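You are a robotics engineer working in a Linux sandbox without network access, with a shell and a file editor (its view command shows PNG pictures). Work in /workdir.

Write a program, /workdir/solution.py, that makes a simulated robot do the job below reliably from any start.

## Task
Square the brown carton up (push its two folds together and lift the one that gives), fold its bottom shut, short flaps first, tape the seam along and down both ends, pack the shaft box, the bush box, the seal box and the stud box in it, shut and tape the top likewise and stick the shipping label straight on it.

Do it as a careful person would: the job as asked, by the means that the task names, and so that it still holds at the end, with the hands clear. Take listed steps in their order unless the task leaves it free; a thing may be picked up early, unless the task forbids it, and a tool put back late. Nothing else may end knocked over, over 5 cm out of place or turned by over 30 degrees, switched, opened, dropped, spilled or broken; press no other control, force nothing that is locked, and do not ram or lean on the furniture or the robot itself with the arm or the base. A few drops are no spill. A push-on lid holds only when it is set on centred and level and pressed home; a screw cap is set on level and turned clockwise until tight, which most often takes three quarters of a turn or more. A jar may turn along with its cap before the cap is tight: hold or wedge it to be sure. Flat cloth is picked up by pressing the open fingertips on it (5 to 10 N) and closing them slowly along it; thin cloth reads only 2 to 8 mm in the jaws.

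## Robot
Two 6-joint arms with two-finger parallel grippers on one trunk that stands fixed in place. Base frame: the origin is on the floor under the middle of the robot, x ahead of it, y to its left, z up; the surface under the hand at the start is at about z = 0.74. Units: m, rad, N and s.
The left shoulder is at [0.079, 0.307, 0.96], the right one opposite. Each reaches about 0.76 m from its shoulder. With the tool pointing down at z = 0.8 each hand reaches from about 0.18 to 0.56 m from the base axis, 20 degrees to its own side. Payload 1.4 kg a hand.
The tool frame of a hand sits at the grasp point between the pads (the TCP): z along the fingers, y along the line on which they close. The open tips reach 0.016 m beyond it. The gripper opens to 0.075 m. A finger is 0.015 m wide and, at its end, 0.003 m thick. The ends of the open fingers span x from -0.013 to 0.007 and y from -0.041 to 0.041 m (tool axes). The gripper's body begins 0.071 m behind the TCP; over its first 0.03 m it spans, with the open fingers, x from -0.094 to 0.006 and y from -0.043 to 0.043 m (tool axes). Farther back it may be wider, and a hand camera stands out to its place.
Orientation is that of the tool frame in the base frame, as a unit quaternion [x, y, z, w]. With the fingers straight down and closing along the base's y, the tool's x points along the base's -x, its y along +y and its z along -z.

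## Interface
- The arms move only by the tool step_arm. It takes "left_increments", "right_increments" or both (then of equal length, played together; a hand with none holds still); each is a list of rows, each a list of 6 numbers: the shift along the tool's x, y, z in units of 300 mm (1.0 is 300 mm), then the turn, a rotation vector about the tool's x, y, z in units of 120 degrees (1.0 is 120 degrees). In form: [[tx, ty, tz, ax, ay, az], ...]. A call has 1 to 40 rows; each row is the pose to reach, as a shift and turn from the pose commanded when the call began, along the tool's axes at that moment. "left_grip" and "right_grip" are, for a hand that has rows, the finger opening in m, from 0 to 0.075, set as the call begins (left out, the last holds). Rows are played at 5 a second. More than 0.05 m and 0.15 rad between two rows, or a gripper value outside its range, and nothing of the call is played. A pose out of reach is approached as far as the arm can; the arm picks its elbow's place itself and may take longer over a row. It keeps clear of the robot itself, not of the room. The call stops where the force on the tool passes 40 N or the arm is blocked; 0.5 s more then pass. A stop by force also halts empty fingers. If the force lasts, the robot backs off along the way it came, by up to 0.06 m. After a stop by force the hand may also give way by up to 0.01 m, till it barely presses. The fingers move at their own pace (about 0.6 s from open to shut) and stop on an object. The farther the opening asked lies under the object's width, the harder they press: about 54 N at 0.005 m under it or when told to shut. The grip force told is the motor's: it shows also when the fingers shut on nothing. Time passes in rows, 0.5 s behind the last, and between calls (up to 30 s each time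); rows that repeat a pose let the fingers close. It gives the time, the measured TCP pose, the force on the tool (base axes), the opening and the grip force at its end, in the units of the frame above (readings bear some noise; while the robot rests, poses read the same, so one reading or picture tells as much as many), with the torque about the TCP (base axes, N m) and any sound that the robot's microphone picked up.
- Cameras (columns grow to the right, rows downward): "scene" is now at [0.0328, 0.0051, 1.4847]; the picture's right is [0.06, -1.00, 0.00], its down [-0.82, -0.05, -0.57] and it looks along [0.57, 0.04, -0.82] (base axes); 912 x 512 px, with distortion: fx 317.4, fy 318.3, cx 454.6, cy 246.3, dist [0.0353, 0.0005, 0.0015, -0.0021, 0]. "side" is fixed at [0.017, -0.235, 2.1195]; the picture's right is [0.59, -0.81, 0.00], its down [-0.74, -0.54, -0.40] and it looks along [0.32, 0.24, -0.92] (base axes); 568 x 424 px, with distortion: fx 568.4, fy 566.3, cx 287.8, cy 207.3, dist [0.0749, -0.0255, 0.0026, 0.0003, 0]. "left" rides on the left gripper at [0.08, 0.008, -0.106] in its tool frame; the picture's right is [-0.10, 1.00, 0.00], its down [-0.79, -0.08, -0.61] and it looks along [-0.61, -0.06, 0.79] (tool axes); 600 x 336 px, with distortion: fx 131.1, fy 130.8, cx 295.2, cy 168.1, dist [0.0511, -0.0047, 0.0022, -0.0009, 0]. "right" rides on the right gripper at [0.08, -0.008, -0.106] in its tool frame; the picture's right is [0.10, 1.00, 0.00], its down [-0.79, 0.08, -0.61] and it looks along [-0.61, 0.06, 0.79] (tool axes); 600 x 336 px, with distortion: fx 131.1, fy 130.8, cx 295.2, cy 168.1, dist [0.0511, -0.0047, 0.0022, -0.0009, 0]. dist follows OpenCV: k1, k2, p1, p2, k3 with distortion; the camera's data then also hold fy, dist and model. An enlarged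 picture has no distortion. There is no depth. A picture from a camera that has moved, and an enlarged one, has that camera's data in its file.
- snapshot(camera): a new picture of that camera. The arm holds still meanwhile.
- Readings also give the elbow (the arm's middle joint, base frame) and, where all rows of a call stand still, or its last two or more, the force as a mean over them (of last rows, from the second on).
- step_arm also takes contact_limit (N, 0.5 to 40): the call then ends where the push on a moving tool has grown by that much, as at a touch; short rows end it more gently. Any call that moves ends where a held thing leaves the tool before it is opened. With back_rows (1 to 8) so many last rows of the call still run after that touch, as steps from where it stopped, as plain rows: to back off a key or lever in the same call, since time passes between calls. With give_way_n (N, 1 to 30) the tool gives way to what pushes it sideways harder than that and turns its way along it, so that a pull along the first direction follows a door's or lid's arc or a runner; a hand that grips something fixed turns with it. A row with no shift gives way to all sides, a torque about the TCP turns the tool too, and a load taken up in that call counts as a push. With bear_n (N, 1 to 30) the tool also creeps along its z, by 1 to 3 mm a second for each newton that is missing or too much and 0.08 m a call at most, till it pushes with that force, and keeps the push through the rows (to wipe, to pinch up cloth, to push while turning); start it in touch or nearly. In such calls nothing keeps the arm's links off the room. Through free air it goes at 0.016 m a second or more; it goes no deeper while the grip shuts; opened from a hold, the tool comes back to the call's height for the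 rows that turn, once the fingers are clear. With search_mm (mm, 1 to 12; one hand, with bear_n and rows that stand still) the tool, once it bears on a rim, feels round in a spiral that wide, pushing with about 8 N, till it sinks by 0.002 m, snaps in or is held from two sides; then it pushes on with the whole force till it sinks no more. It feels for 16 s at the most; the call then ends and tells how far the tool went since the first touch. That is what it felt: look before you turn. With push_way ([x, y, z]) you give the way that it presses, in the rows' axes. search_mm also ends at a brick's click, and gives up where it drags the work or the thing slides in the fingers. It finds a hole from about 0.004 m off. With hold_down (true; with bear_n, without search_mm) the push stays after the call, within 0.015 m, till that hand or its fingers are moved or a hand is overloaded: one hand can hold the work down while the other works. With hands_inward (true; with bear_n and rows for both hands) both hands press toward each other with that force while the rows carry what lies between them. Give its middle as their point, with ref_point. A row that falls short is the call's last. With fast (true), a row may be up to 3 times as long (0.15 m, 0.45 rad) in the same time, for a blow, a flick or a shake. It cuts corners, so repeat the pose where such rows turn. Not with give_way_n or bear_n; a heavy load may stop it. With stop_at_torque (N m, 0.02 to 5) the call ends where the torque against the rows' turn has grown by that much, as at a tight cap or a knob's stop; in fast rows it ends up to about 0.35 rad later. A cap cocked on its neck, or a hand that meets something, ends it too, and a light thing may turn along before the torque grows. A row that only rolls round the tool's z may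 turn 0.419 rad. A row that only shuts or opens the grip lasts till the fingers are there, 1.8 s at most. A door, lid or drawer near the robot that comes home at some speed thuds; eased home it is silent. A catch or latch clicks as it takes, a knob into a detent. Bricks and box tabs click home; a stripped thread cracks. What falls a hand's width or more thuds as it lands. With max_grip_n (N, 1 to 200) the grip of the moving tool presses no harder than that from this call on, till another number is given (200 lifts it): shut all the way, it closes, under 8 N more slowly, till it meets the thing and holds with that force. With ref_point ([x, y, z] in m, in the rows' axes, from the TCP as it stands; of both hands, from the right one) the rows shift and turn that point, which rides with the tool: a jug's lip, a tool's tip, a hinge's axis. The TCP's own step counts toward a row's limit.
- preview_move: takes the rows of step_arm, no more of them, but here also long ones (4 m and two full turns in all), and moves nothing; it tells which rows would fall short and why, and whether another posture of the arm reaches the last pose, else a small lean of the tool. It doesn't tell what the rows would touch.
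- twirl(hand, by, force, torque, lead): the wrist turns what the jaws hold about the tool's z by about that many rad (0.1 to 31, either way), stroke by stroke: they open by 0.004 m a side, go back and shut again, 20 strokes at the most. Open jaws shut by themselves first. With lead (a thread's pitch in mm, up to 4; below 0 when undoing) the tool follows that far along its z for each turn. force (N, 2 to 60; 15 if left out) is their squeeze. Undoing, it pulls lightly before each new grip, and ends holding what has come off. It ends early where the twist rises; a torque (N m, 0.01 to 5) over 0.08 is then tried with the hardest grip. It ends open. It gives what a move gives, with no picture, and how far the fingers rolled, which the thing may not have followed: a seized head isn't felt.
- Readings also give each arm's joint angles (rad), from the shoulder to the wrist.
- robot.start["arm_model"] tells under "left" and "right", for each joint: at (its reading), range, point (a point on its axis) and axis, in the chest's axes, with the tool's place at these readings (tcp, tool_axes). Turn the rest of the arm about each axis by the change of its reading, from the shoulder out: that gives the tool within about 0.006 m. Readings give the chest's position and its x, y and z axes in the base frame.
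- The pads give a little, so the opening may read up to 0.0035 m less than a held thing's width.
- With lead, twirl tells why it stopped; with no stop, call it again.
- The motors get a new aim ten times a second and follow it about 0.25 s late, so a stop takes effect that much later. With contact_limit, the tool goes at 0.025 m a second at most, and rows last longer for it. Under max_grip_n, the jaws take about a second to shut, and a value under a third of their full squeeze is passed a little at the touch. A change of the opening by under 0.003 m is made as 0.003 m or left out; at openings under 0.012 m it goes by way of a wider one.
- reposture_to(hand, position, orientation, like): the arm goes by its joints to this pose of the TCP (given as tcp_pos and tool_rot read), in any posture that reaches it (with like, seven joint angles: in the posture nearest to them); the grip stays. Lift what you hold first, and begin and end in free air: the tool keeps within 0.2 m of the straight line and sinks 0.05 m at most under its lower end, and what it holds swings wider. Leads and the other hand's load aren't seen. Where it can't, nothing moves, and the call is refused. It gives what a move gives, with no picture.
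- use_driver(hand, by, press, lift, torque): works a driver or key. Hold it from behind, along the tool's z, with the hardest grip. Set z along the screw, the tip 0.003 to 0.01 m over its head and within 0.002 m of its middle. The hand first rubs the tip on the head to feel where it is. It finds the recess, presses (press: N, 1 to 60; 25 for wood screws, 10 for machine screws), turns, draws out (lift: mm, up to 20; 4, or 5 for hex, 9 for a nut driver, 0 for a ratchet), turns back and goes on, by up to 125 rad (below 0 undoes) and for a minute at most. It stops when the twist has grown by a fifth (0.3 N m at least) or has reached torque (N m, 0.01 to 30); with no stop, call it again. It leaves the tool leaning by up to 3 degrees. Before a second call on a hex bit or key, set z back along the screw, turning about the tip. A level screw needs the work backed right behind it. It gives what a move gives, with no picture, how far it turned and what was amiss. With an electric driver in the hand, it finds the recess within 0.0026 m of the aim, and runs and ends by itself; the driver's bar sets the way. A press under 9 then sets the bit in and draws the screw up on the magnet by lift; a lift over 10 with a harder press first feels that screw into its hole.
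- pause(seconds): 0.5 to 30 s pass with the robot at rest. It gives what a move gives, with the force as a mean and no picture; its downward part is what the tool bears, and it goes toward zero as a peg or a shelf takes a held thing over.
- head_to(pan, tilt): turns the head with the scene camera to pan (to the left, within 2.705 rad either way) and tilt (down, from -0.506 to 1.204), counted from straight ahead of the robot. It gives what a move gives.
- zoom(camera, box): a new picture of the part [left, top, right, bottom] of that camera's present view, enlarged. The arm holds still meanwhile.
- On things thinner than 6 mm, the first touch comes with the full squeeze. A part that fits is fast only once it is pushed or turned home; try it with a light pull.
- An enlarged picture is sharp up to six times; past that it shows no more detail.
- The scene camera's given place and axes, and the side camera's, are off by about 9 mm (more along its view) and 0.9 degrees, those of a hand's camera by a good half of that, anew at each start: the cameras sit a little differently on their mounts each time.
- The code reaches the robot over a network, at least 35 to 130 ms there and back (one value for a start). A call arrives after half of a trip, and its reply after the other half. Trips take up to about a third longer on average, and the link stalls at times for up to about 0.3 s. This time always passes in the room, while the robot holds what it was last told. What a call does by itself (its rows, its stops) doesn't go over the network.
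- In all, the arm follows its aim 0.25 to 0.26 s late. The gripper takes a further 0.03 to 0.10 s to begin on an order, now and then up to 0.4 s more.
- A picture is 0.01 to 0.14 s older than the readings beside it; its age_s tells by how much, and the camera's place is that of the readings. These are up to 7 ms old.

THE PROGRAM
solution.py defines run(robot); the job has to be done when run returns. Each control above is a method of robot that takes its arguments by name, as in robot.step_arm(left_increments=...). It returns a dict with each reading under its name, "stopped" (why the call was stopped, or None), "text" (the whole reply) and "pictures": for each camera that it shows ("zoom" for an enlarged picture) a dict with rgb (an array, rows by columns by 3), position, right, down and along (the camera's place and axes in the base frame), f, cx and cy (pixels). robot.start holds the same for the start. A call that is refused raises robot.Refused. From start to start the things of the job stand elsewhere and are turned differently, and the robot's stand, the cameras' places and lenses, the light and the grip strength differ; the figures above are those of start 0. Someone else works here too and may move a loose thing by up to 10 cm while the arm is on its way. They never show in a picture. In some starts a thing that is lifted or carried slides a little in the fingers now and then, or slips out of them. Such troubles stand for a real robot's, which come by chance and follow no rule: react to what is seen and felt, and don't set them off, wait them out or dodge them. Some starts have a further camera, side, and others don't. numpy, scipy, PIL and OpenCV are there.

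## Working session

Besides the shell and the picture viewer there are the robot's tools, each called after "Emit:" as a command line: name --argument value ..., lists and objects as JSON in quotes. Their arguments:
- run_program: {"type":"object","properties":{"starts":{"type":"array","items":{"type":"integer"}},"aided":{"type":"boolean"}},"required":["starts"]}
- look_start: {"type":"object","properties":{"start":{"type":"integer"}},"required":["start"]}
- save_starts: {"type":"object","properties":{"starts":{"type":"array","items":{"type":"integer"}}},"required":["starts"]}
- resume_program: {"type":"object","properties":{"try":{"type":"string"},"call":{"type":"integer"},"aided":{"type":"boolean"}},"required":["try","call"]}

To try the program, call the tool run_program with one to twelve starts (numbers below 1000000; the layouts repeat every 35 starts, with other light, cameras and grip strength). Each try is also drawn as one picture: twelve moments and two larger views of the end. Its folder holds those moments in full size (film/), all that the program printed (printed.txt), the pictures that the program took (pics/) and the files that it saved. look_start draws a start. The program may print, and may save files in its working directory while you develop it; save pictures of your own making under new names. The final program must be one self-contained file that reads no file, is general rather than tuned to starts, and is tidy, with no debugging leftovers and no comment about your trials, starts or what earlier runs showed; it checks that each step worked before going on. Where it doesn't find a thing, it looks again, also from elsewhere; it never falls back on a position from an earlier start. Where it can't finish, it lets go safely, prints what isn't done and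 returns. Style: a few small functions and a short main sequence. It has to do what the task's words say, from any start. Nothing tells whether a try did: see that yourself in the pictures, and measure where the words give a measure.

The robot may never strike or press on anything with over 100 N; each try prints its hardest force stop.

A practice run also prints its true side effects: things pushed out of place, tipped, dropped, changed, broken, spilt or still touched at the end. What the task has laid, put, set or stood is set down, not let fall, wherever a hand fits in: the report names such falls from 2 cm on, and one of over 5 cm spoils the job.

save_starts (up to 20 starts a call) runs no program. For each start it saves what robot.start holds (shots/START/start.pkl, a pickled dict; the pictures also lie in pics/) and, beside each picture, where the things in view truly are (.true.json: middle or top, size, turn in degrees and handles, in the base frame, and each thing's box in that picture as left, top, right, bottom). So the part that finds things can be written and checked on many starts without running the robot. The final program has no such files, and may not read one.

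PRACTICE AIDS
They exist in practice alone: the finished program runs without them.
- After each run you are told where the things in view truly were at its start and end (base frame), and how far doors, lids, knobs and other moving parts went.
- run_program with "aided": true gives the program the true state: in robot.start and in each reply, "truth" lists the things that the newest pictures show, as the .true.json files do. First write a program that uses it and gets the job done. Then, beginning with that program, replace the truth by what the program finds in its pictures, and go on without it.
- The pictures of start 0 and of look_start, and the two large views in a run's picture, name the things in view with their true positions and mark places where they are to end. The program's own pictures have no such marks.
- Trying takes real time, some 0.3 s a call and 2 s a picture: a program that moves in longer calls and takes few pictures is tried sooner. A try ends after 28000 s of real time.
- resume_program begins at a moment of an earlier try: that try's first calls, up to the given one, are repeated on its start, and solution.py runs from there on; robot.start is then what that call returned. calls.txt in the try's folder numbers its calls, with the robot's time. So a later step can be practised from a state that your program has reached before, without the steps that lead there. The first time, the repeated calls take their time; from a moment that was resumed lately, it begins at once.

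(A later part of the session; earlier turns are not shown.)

```bash
cd /workdir; sed -n 760,1060p src/e_job.py
```

```text
            return
        feet = outline(pose(), [-WIDTH, -LENGTH], [WIDTH, LENGTH])
        drag(rig, C, goal, CREASE[end] + 0.003, (0.1, -0.1), feet, 6 if end == 'top' else 1.5, 0.5 + 0.1 * tries)
    raise Trouble('the carton could not be slid into place')


def upend(rig):
    """Brings the carton, taped at the bottom, back to the station and stands it upright."""
    goal = rig.places['station']
    slide_shut(rig, 'bottom', goal, lambda C, tries: turn_plan(rig, 2, C, goal)[0] > 0.002 - 0.004 * tries ** 2 or near(C, goal, 0.012, 4))
    turn_over(rig, 2, 'bottom shut', 'tipped')
    turn_over(rig, 3, 'tipped', 'top open')


# ---------------------------------------------------------------- the boxes

def box_grasp(name, azimuth, lean, along=0.0):
    return pose([along, 0, max(0.021, BOXES[name][2] - 0.016)], aim(azimuth, lean))


def work_space(rig):
    """The blocks that the carton will sweep and the balls of the left hand, as far as they come near the table."""
    F, S, A, B, T = (rig.places[name] for name in ('carton', 'squaring', 'station', 'bench', 'bottom taping'))
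    blocks = [block(between(F, S, s), [-0.145, -0.3, 0], [0.145, 0.135, 0.2]) for s in (0, 0.5, 1)]
    blocks += [block(between(C, T, s), [-0.115, -0.15, 0], [0.115, 0.15, 0.2]) for s in (0, 0.5, 1) for C in (A, B)]
    blocks += [block(S, [-0.145, 0, 0], [0.145, 0.19, 0.2]), block(A, [-0.16, -0.15, 0], [0.16, 0.15, 0.2]),
               block(B, [0, -0.3, 0], [0.45, 0.17, 0.2])]
    poses = [at_fold(S, 'left', LEFT_FOLD + out * Y, lean) for out in (0, 0.03) for lean in (45, 62)]
    for number, start in ((1, S), (2, A), (3, A)):
        roll = turn_plan(rig, number, start, A, tuple(BOXES))[1].get('left', -60)
        poses += [clamp(C, 'left', p, a + roll, out) for C, p, a in quarter_turn(number, start, A) for out in (0, 0.03)]
    balls = arm_balls('left', np.array([joints('left', T) for T in poses]), hand_balls(0.04)).reshape(-1, 4) + [0, 0, 0, 0.018]
    return blocks, balls[balls[:, 2] - balls[:, 3] < TABLE + 0.05]


def stands_clear(name, place, space):
    return clearance(balls_of(name, place)[None], *space)[0]


def box_grasps(rig, name, place, leans=(0, 15, -15, 30, 45), along=0.0, least=0.003):
    """Those of the grasps with these leans that the arm can make at this place of the box, the best first."""
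    grasps = [pose(R=turn(Z, flip)) @ box_grasp(name, 0, lean, along) for lean in leans for flip in (0, 180)]
    opening = min(0.075, BOXES[name][1] + 0.03)
    rated = [(rig.rate('left', [moved(place @ G, up * Z) for up in (0.005, 0.065)], (name,), opening), G) for G in grasps]
    return [G for spare, G in sorted(rated, key=lambda pair: -min(pair[0], 0.008)) if spare > least]


def packing_grasps(rig, name, place, least=0.003):
    return box_grasps(rig, name, place, PACKING[name][2:3], PACKING[name][3], least)


def is_free(rig, name, place, room):
    balls = balls_of(name, moved(place, 0.005 * Z))
    return on_table(rig, balls) > min(0.02, on_table(rig, balls_of(name, rig.places[name]))) and clearance(balls[None], rig.obstacles((name, 'table')))[0] > room


def carry_box(rig, name, space):
    """Takes a box to the nearest free place outside the space, if possible lying so that it can be packed from there."""
    B = rig.places[name]
    grasps = box_grasps(rig, name, B)
    places = spots(np.arange(0.2, 0.66, 0.025), np.arange(0.25, 0.74, 0.025), (0, -30, 30, -60, -90)) if grasps else []
    places = sorted((T for T in places if stands_clear(name, T, space) > 0.004), key=lambda T: gap(T, B)[0])
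    for ready in (True, False):
        for place in places:
            if is_free(rig, name, place, 0.022) and (not ready or packing_grasps(rig, name, place, 0.007)):
                for G in grasps:
                    P = place @ pose(R=turn(Z, 180 * (G[0, 0] > 0)))
                    if rig.rate('left', [moved(P @ G, up * Z) for up in (0.005, 0.065)], (name,), 0.075) > 0.004:
                        if pick(rig, 'left', name, G, BOXES[name][1], 15):
                            set_down(rig, 'left', name, G, P)
                        return True
    return False


def slide_box(rig, name, place, T):
    """Slides a box to the place with the fingertips, whose pose is T, on its top."""
    end = place @ np.linalg.inv(rig.places[name]) @ T
    rig.travel('left', moved(T, 0.025 * Z), 0)
    rig.track({'left': moved(T, 0.012 * Z)}, cap=3, tries=2)
    rig.lead['left'] = np.zeros(6)
    rig.move({'left': [T, pushing('left', T, -6 * Z)]}, 0.01)
    log('slide', (tip_of(end) - tip_of(T)), tip_of(T), T[:3, 2])
    for share in (0.2, 0.45, 0.7, 1, 1):
        rig.track({'left': rig.level('left', between(T, end, share))}, cap=5, step=0.012, push={'left': 2 * unit(tip_of(end) - tip_of(T)) - 6 * Z})
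    rig.shift(left=0.05 * Z)


def pull_box(rig, name, space):
    """Slides a box that the jaws cannot take to where they can, or else out of the space."""
    B = rig.places[name]
    away = unit((B[:3, 3] - shoulder('left')) * [1, 1, 0])
    azimuth = np.degrees(np.arctan2(away[1], away[0]))
    edge = (0.013 - np.array(BOXES[name]) / 2) * np.clip(2 * away @ B[:3, :3], -1, 1)
    touches = [tip(put(B, share * edge + BOXES[name][2] * Z) + 0.005 * away * (roll == 0), aim(azimuth + skew, lean, roll=roll))
               for share in (0, 0.5, 1) for roll in (0, 90, -90) for skew in (0, -25, 25) for lean in (15, 25, 31, 37, 0, -12)]
    T = best(touches, lambda T: min(0.008, rig.rate('left', [moved(T, up * Z) for up in (0.005, 0.025)], (name,))), -1)
    places = [moved(B, -distance * turn(Z, way) @ away) for distance in (0.04, 0.07, 0.1, 0.14) for way in (0, -25, 25, -50, 50, -75, 75, -100, 100, -140, 140, 180)]
    places = [P for P in places if rig.rate('left', moved(T, 0.01 * Z), (name,)) > -0.004 and all(is_free(rig, name, between(B, P, s), 0.012 * s - 0.004) for s in (0.3, 0.6, 1))
              and rig.rate('left', moved(P @ np.linalg.inv(B) @ T, 0.01 * Z), (name,)) > 0.004]
    for serves in (lambda P: stands_clear(name, P, space) > 0.01 and packing_grasps(rig, name, P, 0.008),
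                   lambda P: box_grasps(rig, name, P, least=0.008) and not box_grasps(rig, name, B),
                   lambda P: stands_clear(name, P, space) > 0.015 > stands_clear(name, B, space)):
        place = next(filter(serves, places), None)
        if place is not None:
            slide_box(rig, name, place, T)
            return True
    return False


def shift_box(rig, name, space):
    """Moves a box out of the space and within reach, or else a neighbour that hinders this."""
    if carry_box(rig, name, space) or pull_box(rig, name, space):
        return
    B = rig.places[name]
    around = space[0] + [block(flat(*B[:2, 3], 0), [-0.19, -0.1, 0], [0.1, 0.1, 0.1])], space[1]
    neighbours = [other for other in BOXES if other != name and other in rig.blocks and stands_clear(other, rig.places[other], (around[0][-1:], None)) < 0]
    if not any(way(rig, other, around) for way in (carry_box, pull_box) for other in neighbours):
        raise Trouble(f'the {name} cannot be moved')


def clear_boxes(rig, zone, space):
    """Moves the boxes that stand in the zone to outside the space."""
    for _ in range(9):
        in_the_way = [name for name in BOXES if stands_clear(name, find(rig, name), zone) < -0.004]
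        if not in_the_way:
            return
        name = min(in_the_way, key=lambda name: (not box_grasps(rig, name, rig.places[name]), -BOXES[name][2]))
        persist(rig, lambda: shift_box(rig, name, space))
    raise Trouble('the boxes could not be moved out of the way')


def place_flat(rig):
    """Slides the flat carton to where it can be squared, and moves the boxes out of the way."""
    goal = rig.places['squaring'] @ pose(-RUN_UP)
    least = min(0.004, rate_squaring(rig, rig.places['squaring'], rig.places['station']) - 0.001)
    for tries in range(4):
        C, space = find_tube(rig)[0], work_space(rig)
        if gap(C, goal)[0] < 0.025 + 0.005 * tries and rate_squaring(rig, C @ pose(RUN_UP), rig.places['station']) > least - 0.003 * tries ** 2:
            clear_boxes(rig, space, space)
            return find_tube(rig)[0]
        clear_boxes(rig, (space[0][:3], None), space)
        drag(rig, C, goal, 0.01, (0.04, -0.2), [[0, 0.04, 0], [0, -0.2, 0]], 1.5, 0.45 + 0.1 * tries)
        rig.retire('right')
    raise Trouble('the flat carton could not be slid into place')


# For each box: its place across and along the carton, the hand's lean and where along the box it grips.
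PACKING = {'shaft box': (0.035, -0.062, 32, -0.004), 'bush box': (-0.036, -0.074, 32, -0.012),
           'seal box': (0.035, 0.022, -8, 0.006), 'stud box': (-0.036, 0.012, -5, 0.014)}


def take_box(rig, name):
    for _ in range(6):
        grasps = packing_grasps(rig, name, find(rig, name))
        if not grasps:
            shift_box(rig, name, ([block(rig.places['carton'], [-0.11, -0.3, 0], [0.11, 0.16, 0.2])], None))
        elif pick(rig, 'left', name, grasps[0], BOXES[name][1], 15):
            return
    raise Trouble(f'the {name} could not be taken')


def inside(C, name, x, y, z, side, pitch=0):
    """The left hand that holds a box at this place in the carton, tilted across and along it."""
    return C @ pose([x, y, z], turn(Y, -side) @ turn(X, -pitch) @ turn(Z, -90)) @ box_grasp(name, 0, *PACKING[name][2:])


def pack(rig, name):
    """Lowers the box into the carton, tilted as far as the arm's reach asks for."""
    across, along, lean, _ = PACKING[name]
    rig.retire('right')
    C = on_bench(rig, 'top')
    take_box(rig, name)
    above, pitch = (along + 0.01, 0) if lean > 0 else (along - 0.01, 20)

    def tilted(x, y, z, pitch=0):
        return best([inside(C, name, x, y, z, side, pitch) for side in (0, 8, 15, 22)], lambda T: min(0.2, margin('left', T)), -0.1)

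    way = [tilted(0, above, 0.215, pitch), tilted(0, above, 0.14, pitch / 2), tilted(across / 3, above, 0.075), tilted(across, above, 0.045)]
    rig.travel('left', way[0], step=0.03)
    rig.track({'left': way + [tilted(across, along, 0.018)]}, cap=6)
    rig.move({'left': moved(rig.told['left'], -0.013 * Z)}, 0.006)
    release(rig, 'left', name, C @ flat(across, along, -90, 0.007), 0.012)
    del rig.blocks[name]
    rig.insist({'left': [tilted(across, along, 0.05)] + way[2::-1]}, 0.025)
    find_packed(rig, C, name)


# ---------------------------------------------------------------- the label

def label_grasp(pitch, skew, roll, along=-0.042, up=0.0):
    """The jaws above and below the label's free end, in the label's frame."""
    return tip([along, 0, up], turn(Y, pitch) @ turn(Z, skew) @ aim(0, 90, roll=roll))


def under_label(pitch, skew, roll):
    """The open jaws with the lower fingertip under the label's free end."""
    p = np.radians(pitch)
    return label_grasp(pitch, skew, roll, -0.042 + 0.02 * np.sin(p), 0.02 * np.cos(p) - 0.015 * np.tan(p) - 0.006)


def label_places(C):
    return [C @ flat(side * 0.045, 0, way, CREASE['top'] + 0.0035) for side in (-1, 1) for way in (90, -90)]


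def label_plan(rig, places):
    """Cost, pitch, skew and roll for taking the label, and its place, the pitch and the left hand's aim for sticking it."""
    plans = [(999,)]
    for skew in range(-45, 46, 15):
        for roll in (90, -90):
            def reaches(pitch):
                T = rig.places['label'] @ under_label(pitch, skew, roll)
                return rig.rate('right', [T, backed(T, 0.035), moved(T, 0.06 * Z)], ('feeder',), 0.04) > 0.005

            pitch = next(filter(reaches, range(10, 56, 5)), None)
            for P in places if pitch else ():
                for slope in (30, 40):
                    T = P @ label_grasp(slope, skew, roll, up=0.008)
                    if rig.rate('right', [T, moved(T, 0.07 * Z), moved(T, -0.04 * P[:3, 0])], ('carton',), 0.01) > 0.008:
                        right = arm_balls('right', joints('right', T), hand_balls(0))[0]
                        for R in (aim(azimuth, lean) for azimuth in (-40, -70, -10) for lean in (25, 45)):
                            presses = [tip(put(P, [x, 0, 0.02]), R) for x in (0.045, 0.01, -0.045)]
                            balls = arm_balls('left', np.array([joints('left', press) for press in presses[:2]]), hand_balls(0))
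                            if rig.rate('left', presses, ('carton',)) > 0.008 and clearance(balls, [], right).min() > 0.015:
                                plans.append((max(pitch, 20) + 0.2 * abs(skew) + 0.3 * slope, pitch, skew, roll, P, slope, R))
                                break
    plans.sort(key=lambda plan: plan[0])
    return next(plan for plan in plans if len(plan) == 1 or rig.allows('right', backed(rig.places['label'] @ under_label(*plan[1:4]), 0.04)))


def take_label(rig, pitch, skew, roll):
    F = find_label(rig)
    T = F @ under_label(pitch, skew, roll)
    feeder = rig.blocks['feeder']
    rig.blocks['feeder'] = [block(F, [-0.03, -0.06, -0.075], [0.085, 0.06, 0])]
    rig.travel('right', backed(T, 0.04), 0.04)
    rig.track({'right': [backed(T, 0.03), T]}, cap=3, step=0.008)
    p = np.radians(pitch)
    T = moved(rig.told['right'], 0.015 * np.tan(p) * Z)
    rig.move({'right': T}, 0.008)
    rig.move({'right': moved(T, -0.02 * np.sin(p) * F[:3, 0])}, 0.005, grip={'right': 0}, wait=5, max_grip_n=30)
    rig.move({'right': moved(rig.told['right'], 0.1 * Z)}, 0.012)
    rig.blocks['feeder'] = feeder


def press_label(rig, P, R, places):
    """Presses the label on with the left fingertip, spot by spot; the fingertip stays on the last."""
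    rows = []
    for x in places:
        T = tip(put(P, [x, 0, 0]), R)
        rows += [moved(T, 0.015 * Z), T, pushing('left', T, -6 * Z), pushing('left', T, -6.1 * Z), T, moved(T, 0.015 * Z)]
    rig.move({'left': rows[:-2]}, 0.012)


def stick_label(rig, places=None):
    cost, pitch, skew, roll, P, slope, R = label_plan(rig, places or label_places(find_carton(rig, 'top shut')))
    log('label plan', cost, pitch, skew, roll, P[:3, 3], yaw_of(P), slope)
    take_label(rig, pitch, skew, roll)
    aimed = P
    rig.load['right'] = np.array([[0, 0, 0.04, 0.035]])
    rig.travel('right', P @ label_grasp(slope, skew, roll, up=0.09), step=0.025)
    rig.load['right'] = NOTHING
    for _ in range(4):
        rig.track({'right': [aimed @ label_grasp(slope, skew, roll, up=up) for up in (0.05, 0.012)]}, cap=3, step=0.01)
        lies = find_laid_label(rig, P)
        log('label lies', lies[:2, 3] - P[:2, 3], wrap(yaw_of(lies) - yaw_of(P)))
        if gap(lies, P)[0] < 0.005 and gap(lies, P)[1] < 0.025:
            break
        aimed = P @ np.linalg.inv(lies) @ aimed
        rig.move({'right': moved(rig.told['right'], 0.04 * Z)})
    rig.travel('left', tip(put(P, [0.045, 0, 0.03]), R), 0)
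    press_label(rig, lies, R, (0.045, 0.025, 0.008))
    rig.grip('right', 0.012)
    rig.move({'right': [moved(rig.told['right'], 0.004 * Z - 0.04 * P[:3, 0]), moved(rig.told['right'], 0.05 * Z - 0.06 * P[:3, 0])]}, 0.008)
    rig.retire('right')
    rig.shift(left=0.015 * Z)
    press_label(rig, lies, R, (-0.012, -0.03, -0.047))
    rig.shift(left=0.05 * Z)
    rig.retire('left')
    lies = find_laid_label(rig, P)
    log('label ends', lies[:2, 3] - P[:2, 3], wrap(yaw_of(lies) - yaw_of(P)))


STEPS = (
    ('looking over the table', survey),
    ('readying the tape gun', ready_gun),
    ('clearing the table', lambda rig: (choose_places(rig), place_flat(rig))),
    ('squaring the carton', square_up),
    ('turning it bottom up', lambda rig: turn_over(rig, 1, 'lying', 'bottom open')),
    ('folding the short bottom flaps', lambda rig: fold_short_flaps(rig, 'bottom')),
    ('folding the long bottom flaps', lambda rig: fold_long_flaps(rig, 'bottom')),
    ('taping the bottom', lambda rig: tape(rig, 'bottom')),
    ('turning it upright', upend),
    *((f'packing the {name}', lambda rig, name=name: persist(rig, lambda: pack(rig, name))) for name in BOXES),
    ('folding the short top flaps', lambda rig: fold_short_flaps(rig, 'top')),
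    ('folding the long top flaps', lambda rig: fold_long_flaps(rig, 'top')),
    ('taping the top', lambda rig: tape(rig, 'top')),
    ('putting the tape gun back', return_gun),
    ('sticking the label on', stick_label),
)
```

```bash
cd /workdir; cat src/b_rig.py src/c_things.py; cat dev/aid.py dev/debug.py
```

```text
# ---------------------------------------------------------------- moving

NOTHING = np.zeros((0, 4))


def increments(steps):
    return np.c_[steps[:, :3, 3] / 0.3, Rotation.from_matrix(steps[:, :3, :3]).as_rotvec() / np.radians(120)].tolist()


class Rig:
    """The robot, with what it was last told and what is known of the room."""

    def __init__(self, robot):
        self.robot, self.now = robot, dict(robot.start)
        self.told = {hand: self.at(hand) for hand in HANDS}
        self.lead = {hand: np.zeros(6) for hand in HANDS}
        self.load = {hand: NOTHING for hand in HANDS}
        self.blocks, self.places, self.holds, self.missed, self.heard = {}, {}, {}, {}, ''
        self.mount, self.grey, self.pan, self.adrift = np.eye(4), np.zeros(3), 0, set(HANDS)

    def call(self, name, **arguments):
        reply = getattr(self.robot, name)(**arguments)
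        self.now.update(reply)
        self.heard += str(reply.get('heard') or '')
        return reply

    def at(self, hand):
        return pose(self.now[hand + '_tcp_pos'], Rotation.from_quat(self.now[hand + '_tool_rot']).as_matrix())

    def opening(self, hand):
        return self.now[hand + '_opening']

    def force(self, hand, point=None):
        """The hand's push, reckoned from how far it lags behind its command."""
        return force_of(hand, self.at(hand), joints(hand, self.told[hand]) - joints(hand, self.at(hand)), point)

    def play(self, rows, grip=None, **options):
        """Runs the hands through their rows of poses; False if they were stopped."""
        count = max(map(len, rows.values()))
        for first in range(0, count, 40):
            arguments = dict(options)
            for hand, poses in rows.items():
                poses = (poses + poses[-1:] * count)[first:min(count, first + 40)]
                arguments[hand + '_increments'] = increments(np.linalg.inv(self.told[hand]) @ np.array(poses))
                if first == 0 and hand in (grip or {}):
                    arguments[hand + '_grip'] = float(grip[hand])
                self.told[hand] = poses[-1]
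            reply = self.call('step_arm', **arguments)
            stopped = reply['stopped'] or any('out of reach' in key for key in reply)
            if stopped:
                self.told.update({hand: self.at(hand) for hand in rows})
                self.adrift = set(HANDS)
            self.check_holds()
            if stopped:
                row = re.search(r'row (\d+)', reply['stopped'] or '')
                done = first + int(row[1]) - 1 if row else count - 1
                self.rest = reply['stopped'] and {hand: (poses + poses[-1:] * count)[done:count] for hand, poses in rows.items()}
                return False
        return True

    def check_holds(self):
        for hand in self.holds:
            if self.opening(hand) < 0.012:
                self.load[hand] = NOTHING
                raise Slipped(self.holds.pop(hand))

    def insist(self, goals, step, grip=None):
        """A move that goes on where a stop has cut it short, as card that slips along the fingers does."""
        return self.move(goals, step, grip) or any(self.rest and self.move(self.rest, 1.5 * step) for _ in range(3))

    def move(self, goals, step=0.025, grip=None, wait=0, **options):
        """Straight moves through the poses that goals gives for each hand, the hands in step."""
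        goals = {hand: [self.told[hand]] + [within(hand, T) for T in np.reshape(poses, (-1, 4, 4))] for hand, poses in goals.items()}
        rows = {hand: [] for hand in goals}
        for legs in zip(*(zip(poses, poses[1:]) for poses in goals.values())):
            count = int(max(max(d / step, a / min(0.12, 6 * step)) for d, a in (gap(*leg) for leg in legs))) + 1
            for hand, leg in zip(goals, legs):
                rows[hand] += [between(*leg, (i + 1) / count) for i in range(count)]
        return self.play({hand: poses + poses[-1:] * wait for hand, poses in rows.items()}, grip, **options)

    def shift(self, step=0.02, **shifts):
        """Moves hands from where they truly are, which ends any push."""
        for hand in shifts:
            self.lead[hand] = np.zeros(6)
        self.move({hand: [self.at(hand), moved(self.at(hand), shift)] for hand, shift in shifts.items()}, step)

    def grip(self, hand, opening, force=200):
        self.play({hand: [self.told[hand]] * (3 if force == 200 else 7)}, {hand: opening}, max_grip_n=force)
        return self.opening(hand)

    def level(self, hand, T):
        """The pose T at the height of what the hand bears on."""
        return moved(T, np.clip(tip_of(self.at(hand))[2] - tip_of(T)[2], -0.02, 0.02) * Z)

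    def track(self, goals, cap=8, tries=1, step=0.02, grip=None, push=None):
        """Goes through the poses with the commands leading by the push and by the arms' lag, up to cap newtons more."""
        for poses in zip(*(np.reshape(poses, (-1, 4, 4)) for poses in goals.values())):
            aims = {hand: within(hand, T) for hand, T in zip(goals, poses)}
            for _ in range(tries):
                self.move({hand: leading(hand, T, self.lead[hand] + lead_for(hand, T, (push or {}).get(hand, 0 * Z))) for hand, T in aims.items()}, step, grip)
                for hand, T in aims.items():
                    lead = self.lead[hand] + joints(hand, T) - joints(hand, self.at(hand))
                    self.lead[hand] = lead * min(1, cap / (np.linalg.norm(force_of(hand, T, lead)) + 1e-9))
                if max(gap(self.at(hand), T)[0] for hand, T in aims.items()) < 0.003:
                    break

    def riding(self, hand, opening=None):
        return np.vstack([hand_balls(self.opening(hand) if opening is None else opening), self.load[hand]])

    def obstacles(self, ignore=()):
        return BODY + [b for name, blocks in self.blocks.items() if name not in ignore for b in blocks]

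    def rate(self, hand, poses, ignore=(), opening=0.0, load=NOTHING):
        """Least room to spare over these poses, in m; a tenth of a radian in a joint counts as 0.01."""
        q = np.array([joints(hand, T) for T in np.reshape(poses, (-1, 4, 4))])
        spare = 0.1 * min((q - LOW).min(), (HIGH - q).min())
        if spare < -0.012:
            return spare
        riding = np.vstack([hand_balls(opening), load])
        return min(spare, clearance(arm_balls(hand, q, riding), self.obstacles(ignore)).min())

    def anchor(self, hand):
        """Tells the hand where it is, since its command is not known exactly after a stop."""
        T = self.at(hand)
        try:
            self.call('reposture_to', hand=hand, position=T[:3, 3].tolist(), orientation=Rotation.from_matrix(T[:3, :3]).as_quat().tolist(),
                      like=list(self.now[hand + '_joint angles']))
        except self.robot.Refused as refusal:
            log('refused', refusal)
            return
        self.told[hand] = T
        self.adrift.discard(hand)

    def allows(self, hand, T):
        """Whether the robot itself lets the hand come to this pose from ahead and above."""
        steps = np.linalg.inv(self.told[hand]) @ np.array([moved(T, [0.1, 0, 0.1]), moved(T, [0.04, 0, 0.04]), T])
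        return "robot's body" not in self.robot.preview_move(**{hand + '_increments': increments(steps)})['text']

    def travel(self, hand, goal, opening=None, step=0.04):
        """Goes round everything to the goal."""
        if gap(within(hand, goal), goal)[1] > 0.35:
            raise Trouble('a place is out of reach')
        goal, other = within(hand, goal), HANDS[hand == 'left']
        others = arm_balls(other, joints(other, self.at(other)), self.riding(other))[0]
        riding, self.lead[hand] = np.vstack([self.riding(hand), self.riding(hand, opening)]), np.zeros(6)
        for extra in (0, 0.02, 0.04):
            if hand in self.adrift:
                self.anchor(hand)
            blocks = self.obstacles() + [(T, half + extra) for T, half in BODY]
            q, rows = joints(hand, self.told[hand]), []
            for via in route(q, joints(hand, goal), lambda q: clearance(arm_balls(hand, q, riding), blocks, others)):
                probe = chain(hand, np.linspace(q, via, 21))[1]
                count = int(20 * max(max(d / step, a / 0.13) for d, a in map(gap, probe, probe[1:]))) + 1
                rows += list(chain(hand, np.linspace(q, via, count + 1)[1:])[1]) + [probe[-1]]
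                q = via
            if self.play({hand: rows}, None if opening is None else {hand: opening}) or gap(self.at(hand), goal)[0] < 0.015:
                return
        raise Trouble('an arm was stopped on its way')

    def retire(self, *hands):
        """Takes the hands out of the camera's way; False if they were there already."""
        away = {hand: pose([0.2, 0.63 * SIGN[hand], 1.0], aim(55 * SIGN[hand], 8)) for hand in hands or HANDS}
        away = {hand: T for hand, T in away.items() if gap(self.at(hand), T)[0] > 0.03}
        for hand, T in away.items():
            self.travel(hand, T)
        return bool(away)

    def withdraw(self):
        """Lifts both hands off whatever they touch and takes them aside."""
        for hand in HANDS:
            if self.at(hand)[2, 3] < 0.98:
                self.shift(**{hand: 0.05 * Z})
        self.retire()


def best(options, score, least=0.002, what='room'):
    """The option with the highest score."""
    top, choice = max(((score(option), option) for option in options), key=lambda pair: pair[0], default=(-1, None))
    if top < least:
        raise Trouble(f'there is no {what}')
    return choice


# ---------------------------------------------------------------- the things

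# The carton's frame lies on the table under the middle of its walls, x across it and y along its seam.
LENGTH, WIDTH, DEPTH, FLAP = 0.122, 0.087, 0.0505, 0.086   # half sizes of the walls, and a flap's length
CREASE = {'bottom': FLAP + 2 * DEPTH, 'top': 2 * DEPTH + 0.002}   # height of the long creases with that end up
BOXES = {'shaft box': (0.096, 0.052, 0.05), 'bush box': (0.072, 0.046, 0.034),
         'seal box': (0.056, 0.05, 0.026), 'stud box': (0.084, 0.032, 0.028)}
SHAPES = {name: [([-a / 2, -b / 2, 0], [a / 2, b / 2, c])] for name, (a, b, c) in BOXES.items()}
SHAPES.update({
    'gun': [([-0.154, -0.03, 0.01], [-0.02, -0.004, 0.048]), ([-0.02, -0.05, 0], [0.096, 0.063, 0.058]),
            ([0.09, -0.064, 0], [0.154, -0.015, 0.058])],
    'feeder': [([-0.085, -0.062, 0], [0.062, 0.062, 0.077])],
    'tipped': [([-0.137, -0.125, 0], [0.137, 0.125, 0.178])]})
for end, height in CREASE.items():
    walls = ([-0.09, -0.125, 0], [0.09, 0.125, height + 0.003])
    SHAPES[end + ' shut'] = [walls]
    SHAPES[end + ' ajar'] = [(walls[0], [0.09, 0.125, height + 0.06])]
    SHAPES[end + ' open'] = [([-0.09, -0.125, 0], [0.09, 0.125, height + FLAP])]

# The gun's frame lies under its middle as it rests on its side, x from the handle toward the roller.
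ROLLER, HANDLE = np.array([0.141, -0.05, 0.029]), np.array([-0.05, -0.0168, 0.025])
GUN_BALLS = np.vstack([rod([-0.14, -0.0168, 0.029], [-0.03, -0.0168, 0.029], 0.018, 6),
                       rod([0.141, -0.05, 0.013], [0.141, -0.05, 0.045], 0.0125, 3),
                       rod([0.08, -0.03, 0.013], [0.125, -0.04, 0.013], 0.012, 3)]
                      + [rod([0.04 + 0.033 * np.cos(a), 0.0075 + 0.033 * np.sin(a), 0.024],
                             [0.04 + 0.033 * np.cos(a), 0.0075 + 0.033 * np.sin(a), 0.035], 0.024, 2)
                         for a in np.arange(8) * np.pi / 4])


def balls_of(name, T=np.eye(4)):
    """Balls that fill the gun or a box, whose frame is T."""
    if name == 'gun':
        balls = GUN_BALLS
    else:
        a, b, c = BOXES[name]
        balls = np.vstack([rod([0.012 - a / 2, y, z], [a / 2 - 0.012, y, z], 0.013, 4)
                           for y in (0.012 - b / 2, b / 2 - 0.012) for z in (0.013, c - 0.012)])
    return np.c_[put(T, balls[:, :3]), balls[:, 3]]


def note(rig, name, T, shape=None):
    """Keeps where a thing is, for the arms to go round it."""
    rig.places[name] = T
    rig.blocks[name] = [block(T, *corners) for corners in SHAPES[shape or name]]
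    return T


def note_tube(rig, C, shear):
    """Keeps where the carton lies on its long wall, opened by this angle."""
    reach = 2 * WIDTH * turn(X, -shear) @ -Y
    rig.places['carton'] = C
    rig.blocks['carton'] = [block(C, [-0.137, min(0, reach[1]) - LENGTH, 0], [0.137, max(0, reach[1]) + LENGTH, max(0.014, reach[2] + 0.005)])]
    return C, shear


# ---- aided perception
def truth(rig, snap=True, at=None, radius=0.2):
    seen = rig.__dict__.setdefault('seen', {})
    t = {x['name'].replace('brown carton ', ''): x for x in rig.now.get('truth', [])}
    if any('wall' in k for k in t):
        for k in [k for k in seen if 'wall' in k]: del seen[k]
    seen.update(t)
    return seen
_plain = Rig.call
def _keeping(self, name, **k):
    truth(self); r = _plain(self, name, **k); truth(self); return r
Rig.call = _keeping
def true_tube(t):
    est = []
    for k in ('left wall', 'right wall', 'back wall'):
        if k not in t: continue
        x = t[k]; c = np.array(x['centre']); a = unit(x['axis']); d = c - x['pivot']; d = unit(d - (d @ a) * a)
        if k == 'back wall': s = 180 - x['now']; l = d; w = turn(a, s - 180) @ l; c = c - 0.087 * w
        else: s = x['now']; w = d if k == 'right wall' else -d; l = turn(a, 180 - s) @ w; c = c + 0.122 * l * (1 if k == 'right wall' else -1)
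        est.append(np.r_[c, a, l, w, s])
    if not est: return None
    e = np.mean(est, 0); return dict(c=e[:3], a=unit(e[3:6]), l=unit(e[6:9]), w=unit(e[9:12]), s=e[12])
def need(rig, test, at=None, radius=0.2):
    for n in range(2):
        t = truth(rig, True, at, radius)
        if test(t): return t
        rig.retire()
    raise Trouble('not seen')
def true_pose(x): return flat(*x['centre'][:2], x['yaw'], x['foot_top_z'][0])
def survey(rig):
    rig.blocks['table'] = [block(pose(), [0.15, -1, 0.6], [1.2, 1, 0.82])]
    truth(rig, False); rig.retire()
    for pan, tilt in ((0.7, 1.2), (-0.7, 1.2), (0, 0.65), (0, 1.2), (0, 1.05)):
        rig.call('head_to', pan=pan, tilt=tilt); look(rig); keep_case(rig, f'head {pan} {tilt}', rig.wide)
        if (pan, tilt) == (0, 1.2):
            for k, p in enumerate(([0.16, 0.41], [0.16, -0.41], [-0.03, 0], [-0.07, 0.41], [-0.07, -0.41])): case(rig, f'plate{k}', np.r_[p, 0.89], 0.09)
    find_table(rig, View(rig.now['pictures']['scene']))
    t = rig.seen
    lb = t['shipping label']; F = flat(*lb['centre'][:2], lb['yaw'] + 90) @ pose([0.026, 0, 0]); note(rig, 'feeder', F); find_label(rig)
    rig.places['gun home'] = find_gun(rig); find_carton(rig, 'flat')
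    for name in BOXES: find_box(rig, name)
def find_gun(rig):
    t = truth(rig, True, rig.places['gun'][:3, 3] if 'gun' in rig.places else rig.seen['red tape gun']['centre'], 0.08)
    case(rig, 'gun', t['red tape gun']['centre'], 0.18); log('gun', t['red tape gun']['centre'], t['red tape gun']['yaw'], t['red tape gun']['tilt'])
    return note(rig, 'gun', true_pose(t['red tape gun'])) if 'red tape gun' in t else rig.places['gun']
def find_box(rig, name):
    t = truth(rig, True, rig.places[name][:3, 3] if name in rig.places else rig.seen[name]['centre'], 0.1)
    if name in t:
        log(name, t[name]['centre'], t[name]['yaw'], t[name]['tilt'])
        if np.linalg.norm(np.subtract(t[name]['centre'], rig.__dict__.setdefault('boxed', {}).get(name, 0))) > 0.004: case(rig, name, t[name]['centre'], 0.13); rig.boxed[name] = t[name]['centre']
    return note(rig, name, true_pose(t[name])) if name in t else rig.places[name]
def flaps(t): return ' '.join(f"{''.join(w[0] for w in k.split())}={x['now']:.0f}" for k, x in sorted(t.items()) if 'now' in x and abs(x['now']) > 2)
def find_carton(rig, shape):
    t = need(rig, true_tube, rig.places['carton'][:3, 3] + 0.07 * Z if 'carton' in rig.places else None); f = true_tube(t); yaw = np.degrees(np.arctan2(-f['l'][0], f['l'][1]))
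    C = flat(*f['c'][:2], yaw)
    if shape == 'flat': C = C @ pose([0, 0.087, 0])
    case(rig, shape, C[:3, 3] + 0.08 * Z, 0.25)
    log('carton', shape, C[:2, 3], round(f['c'][2], 3), round(yaw, 1), flaps(t))
    end = shape.split()[0]; upright = abs(f['a'][2]) > 0.97
    if shape != 'flat' and (abs(f['s'] - 90) > 14 or upright != (shape != 'lying')): raise Trouble('carton in a wrong state')
    if end in CREASE:
        a = find_flaps(rig, C, end)
        if abs(f['c'][2] - TABLE - CREASE[end] + DEPTH) > 0.012: raise Trouble('carton at a wrong height')
        if min(a['far'], a['near']) < {'open': -20, 'ajar': 30, 'shut': 80}[shape.split()[1]]: raise Trouble('flaps wrong')
    return note(rig, 'carton', C, shape)
def find_flaps(rig, C, end):
    t = truth(rig); out = {}
    for k, x in t.items():
        if k.endswith(end + ' flap'):
            p = put(np.linalg.inv(C), x['pivot'])
            if p[2] > 0.05: out[('left' if p[1] > 0 else 'right') if k[0] in 'lr' else ('far' if p[0] > 0 else 'near')] = x['now']
    return {k: out.get(k, 0) for k in ('left', 'right', 'far', 'near')}
def find_packed(rig, C, name):
    case(rig, 'packed', put(C, 0.05 * Z), 0.2); t = truth(rig)
    for n in BOXES: log('  in', n, put(np.linalg.inv(C), t[n]['centre']), round(wrap(t[n]['yaw'] - yaw_of(C), 180)), t[n]['tilt'])
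def find_shear(rig, C):
    f = true_tube(truth(rig))
    if f and f['s'] > 35 and inspect.stack(0)[1].function == 'square_up': case(rig, 'shear', f['c'], 0.25)
    return round(f['s'], 1) if f else -1
def true_gun(rig):
    G = rig.at('right') @ np.linalg.inv(TAPING_GRASP)
    x = truth(rig, True, put(G, ROLLER), 0.1).get('red tape gun')
    if not x: return None
    c = put(G, [0, 0, 0.029]); h = put(G, [-0.0935, -0.0168, 0.029])
    R = Rotation.align_vectors([np.subtract(x['handles'][0], x['centre']), G[:3, 2]], [h - c, G[:3, 2]], weights=[100, 0.001])[0].as_matrix()
    return np.array(x['centre']) + R @ (put(G, ROLLER) - c), put(G, ROLLER)
def find_roller(rig, guess):
    case(rig, 'roller', guess, 0.11); p = true_gun(rig)[0]; ray = unit(p - rig.wide['position'])
    return axes(ray, Z).T[:2], p
def turn_report(rig, stage):
    f = true_tube(truth(rig)); C, p, a = stage
    return f and (put(np.linalg.inv(C), f['c']), round(f['s']), 'axis', C[:3, :3].T @ f['a'], [put(np.linalg.inv(C), tip_of(rig.at(h))) - p for h in HANDS])
def tape_shot(rig, C, end): case(rig, 'taped', put(C, CREASE[end] * Z), 0.17)
def roller_report(rig, C, end):
    g = true_gun(rig); t = truth(rig, False); f = true_tube(t)
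    if g is None: return ''
    mm = lambda p: ((put(np.linalg.inv(C), p) - (CREASE[end] + 0.0035) * Z) * 1000).round().astype(int).tolist()
    return f"true {mm(g[0])} read {mm(g[1])} box {mm(f['c'])[:2] if f else ''}"
def case(rig, name, point, radius):
    look(rig, np.asarray(point, float), radius)
    keep_case(rig, name, rig.now['pictures']['zoom'])
def keep_case(rig, name, picture):
    with open('cases.pk', 'ab') as f: pickle.dump((name, rig.n, picture, dict(rig.seen), {h: (rig.at(h), rig.opening(h)) for h in HANDS}), f)
def find_label(rig):
    x = truth(rig)['shipping label']; case(rig, 'feeder', x['centre'], 0.12); rig.places['label'] = flat(*x['centre'][:2], x['yaw'] + 90, 0.815); return rig.places['label']
def find_held_label(rig, P):
    case(rig, 'label', P[:3, 3], 0.13); x = truth(rig)['shipping label']; log('label', x['centre'], x['yaw'], x['tilt'], x['foot_top_z']); return flat(*x['centre'][:2], x['yaw'] + 90, P[2, 3])

import inspect
SNAP = {'slide_box', 'bend', 'Stroke', 'roll', 'hold_down', 'pack', 'take_label', 'press_label'}
_traced = Rig.call
def _trace(self, name, **k):
    r = _traced(self, name, **k)
    if name not in ('step_arm', 'pause'): return r
    who = [f.function for f in inspect.stack(0)[1:12] if f.function not in ('call', 'play', 'move', '<lambda>', '<genexpr>', 'run', '<module>')]
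    t = {x['name'].replace('brown carton ', ''): x for x in r.get('truth', [])}; f = true_tube(t) or true_tube(self.seen)
    C = flat(*f['c'][:2], np.degrees(np.arctan2(-f['l'][0], f['l'][1]))) if f else pose()
    mm = lambda p: np.round(np.asarray(p) * 1000).astype(int).tolist()
    hands = ' '.join(f"{h[0].upper()}{mm(put(np.linalg.inv(C), tip_of(self.at(h))))}F{np.round(C[:3, :3].T @ self.force(h)).astype(int).tolist()}o{1000 * self.opening(h):.0f}" for h in HANDS if h + '_increments' in k or name == 'pause')
    things = ' '.join(f"{n[:4]}{mm(t[n]['centre'])}/{t[n]['yaw']:.0f}/{t[n]['tilt']}" for n in (*BOXES, 'shipping label', 'red tape gun') if n in t and np.linalg.norm(np.subtract(t[n]['centre'], self.__dict__.setdefault('was', {}).get(n, 0))) > 0.0015 and not self.was.update({n: t[n]['centre']}))
    print(self.n, f"{r['time']:.0f}", '<'.join(who[:3]), f"C{mm(f['c']) if f else ''}/{yaw_of(C):.0f}/{np.degrees(np.arccos(min(1, abs(f['a'][2])))) if f else 0:.0f}", flaps({a: b for a, b in t.items() if a[:2] != 'le' or 'flap' in a if a[:7] != 'right w'}), hands, things, r.get('heard') or '', (r['stopped'] or '')[:70], file=open('t.txt', 'a'))
    if SNAP & set(who[:3]) and 'travel' not in who and self.n - getattr(self, 'snapped', 0) > 2:
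        hand = 'right' if 'roll' in who or 'take_label' in who else 'left'
        point = tip_of(self.at(hand)) if {'slide_box', 'take_label', 'press_label'} & set(who) else put(C, [0, 0, f['c'][2] - TABLE + 0.05])
        keep = self.now.get('truth'); case(self, 'snap', point, 0.2); self.snapped = self.n
    return r
Rig.call = _trace


# ---- development only
import pickle, time, traceback
from PIL import Image
np.set_printoptions(precision=3, suppress=True, linewidth=200)
T0 = time.time()
def log(*a): print(*a, file=open('o.txt', 'a'))
def shot(rig, name, camera='scene'):
    Image.fromarray(rig.call('snapshot', camera=camera)['pictures'][camera]['rgb']).save(name + '.png')
_call = Rig.call
def call(self, name, **k):
    self.n = getattr(self, 'n', 0) + 1; r = _call(self, name, **k)
    short = [v for a, v in r.items() if 'out of reach' in a]
    if r.get('stopped') or short: log('  STOP', self.n, str(r['stopped'])[:100], [x[:100] for x in short])
    return r
Rig.call = call
def run(robot):
    global STEPS
    rig = Rig(robot); states = {}
    if 'choose' in globals(): STEPS = choose(rig) or STEPS
    if FROM:
        states = {k: v for k, v in pickle.load(open(f'/workdir/runs/{FROM}/steps.pk', 'rb')).items() if k <= FIRST}
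        state = pickle.loads(states[FIRST]); state['now'].update(rig.now); rig.__dict__.update(state)
    def keep(i):
        states[i] = pickle.dumps({**{k: v for k, v in rig.__dict__.items() if k != 'robot'}, 'now': {k: v for k, v in rig.now.items() if k not in ('pictures', 'text')}})
        pickle.dump(states, open('steps.pk', 'wb'))
    for i, (name, step) in list(enumerate(STEPS))[FIRST:LAST + 1]:
        keep(i); log(f'== {i} {name}: call {getattr(rig, "n", 0)} t {rig.now["time"]:.0f} cpu {time.process_time():.0f} real {time.time() - T0:.0f}')
        try: step(rig)
        except Exception:
            log(traceback.format_exc()[-900:]); shot(rig, 'fail'); return
    keep(i + 1); log(f'== {i + 1} end: call {rig.n} t {rig.now["time"]:.0f} real {time.time() - T0:.0f}')
    if 'extra' in globals(): extra(rig)
IDS = {0: (0.715, 0.474), 1: (0.628, 0.256), 2: (0.681, 0.296), 3: (0.618, 0.419), 4: (0.514, 0.372), 5: (0.657, 0.217), 6: (0.479, 0.432), 7: (0.678, 0.203), 8: (0.653, 0.43), 9: (0.573, 0.331), 10: (0.731, 0.395), 11: (0.6, 0.187), 12: (0.474, 0.52), 13: (0.656, 0.513), 14: (0.576, 0.382), 15: (0.595, 0.473), 16: (0.575, 0.201), 17: (0.651, 0.368), 18: (0.563, 0.183), 19: (0.605, 0.214), 20: (0.662, 0.332), 21: (0.704, 0.321), 22: (0.412, 0.265), 23: (0.738, 0.358), 24: (0.559, 0.278), 25: (0.53, 0.38), 26: (0.72, 0.479), 27: (0.393, 0.534), 28: (0.616, 0.397), 29: (0.576, 0.41), 30: (0.654, 0.459), 31: (0.648, 0.315), 32: (0.541, 0.229), 33: (0.555, 0.318), 34: (0.573, 0.582)}
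def layout(rig):
    c = truth(rig)['shaft box']['centre'][:2]; return min(IDS, key=lambda s: np.hypot(*np.subtract(IDS[s], c)))
```

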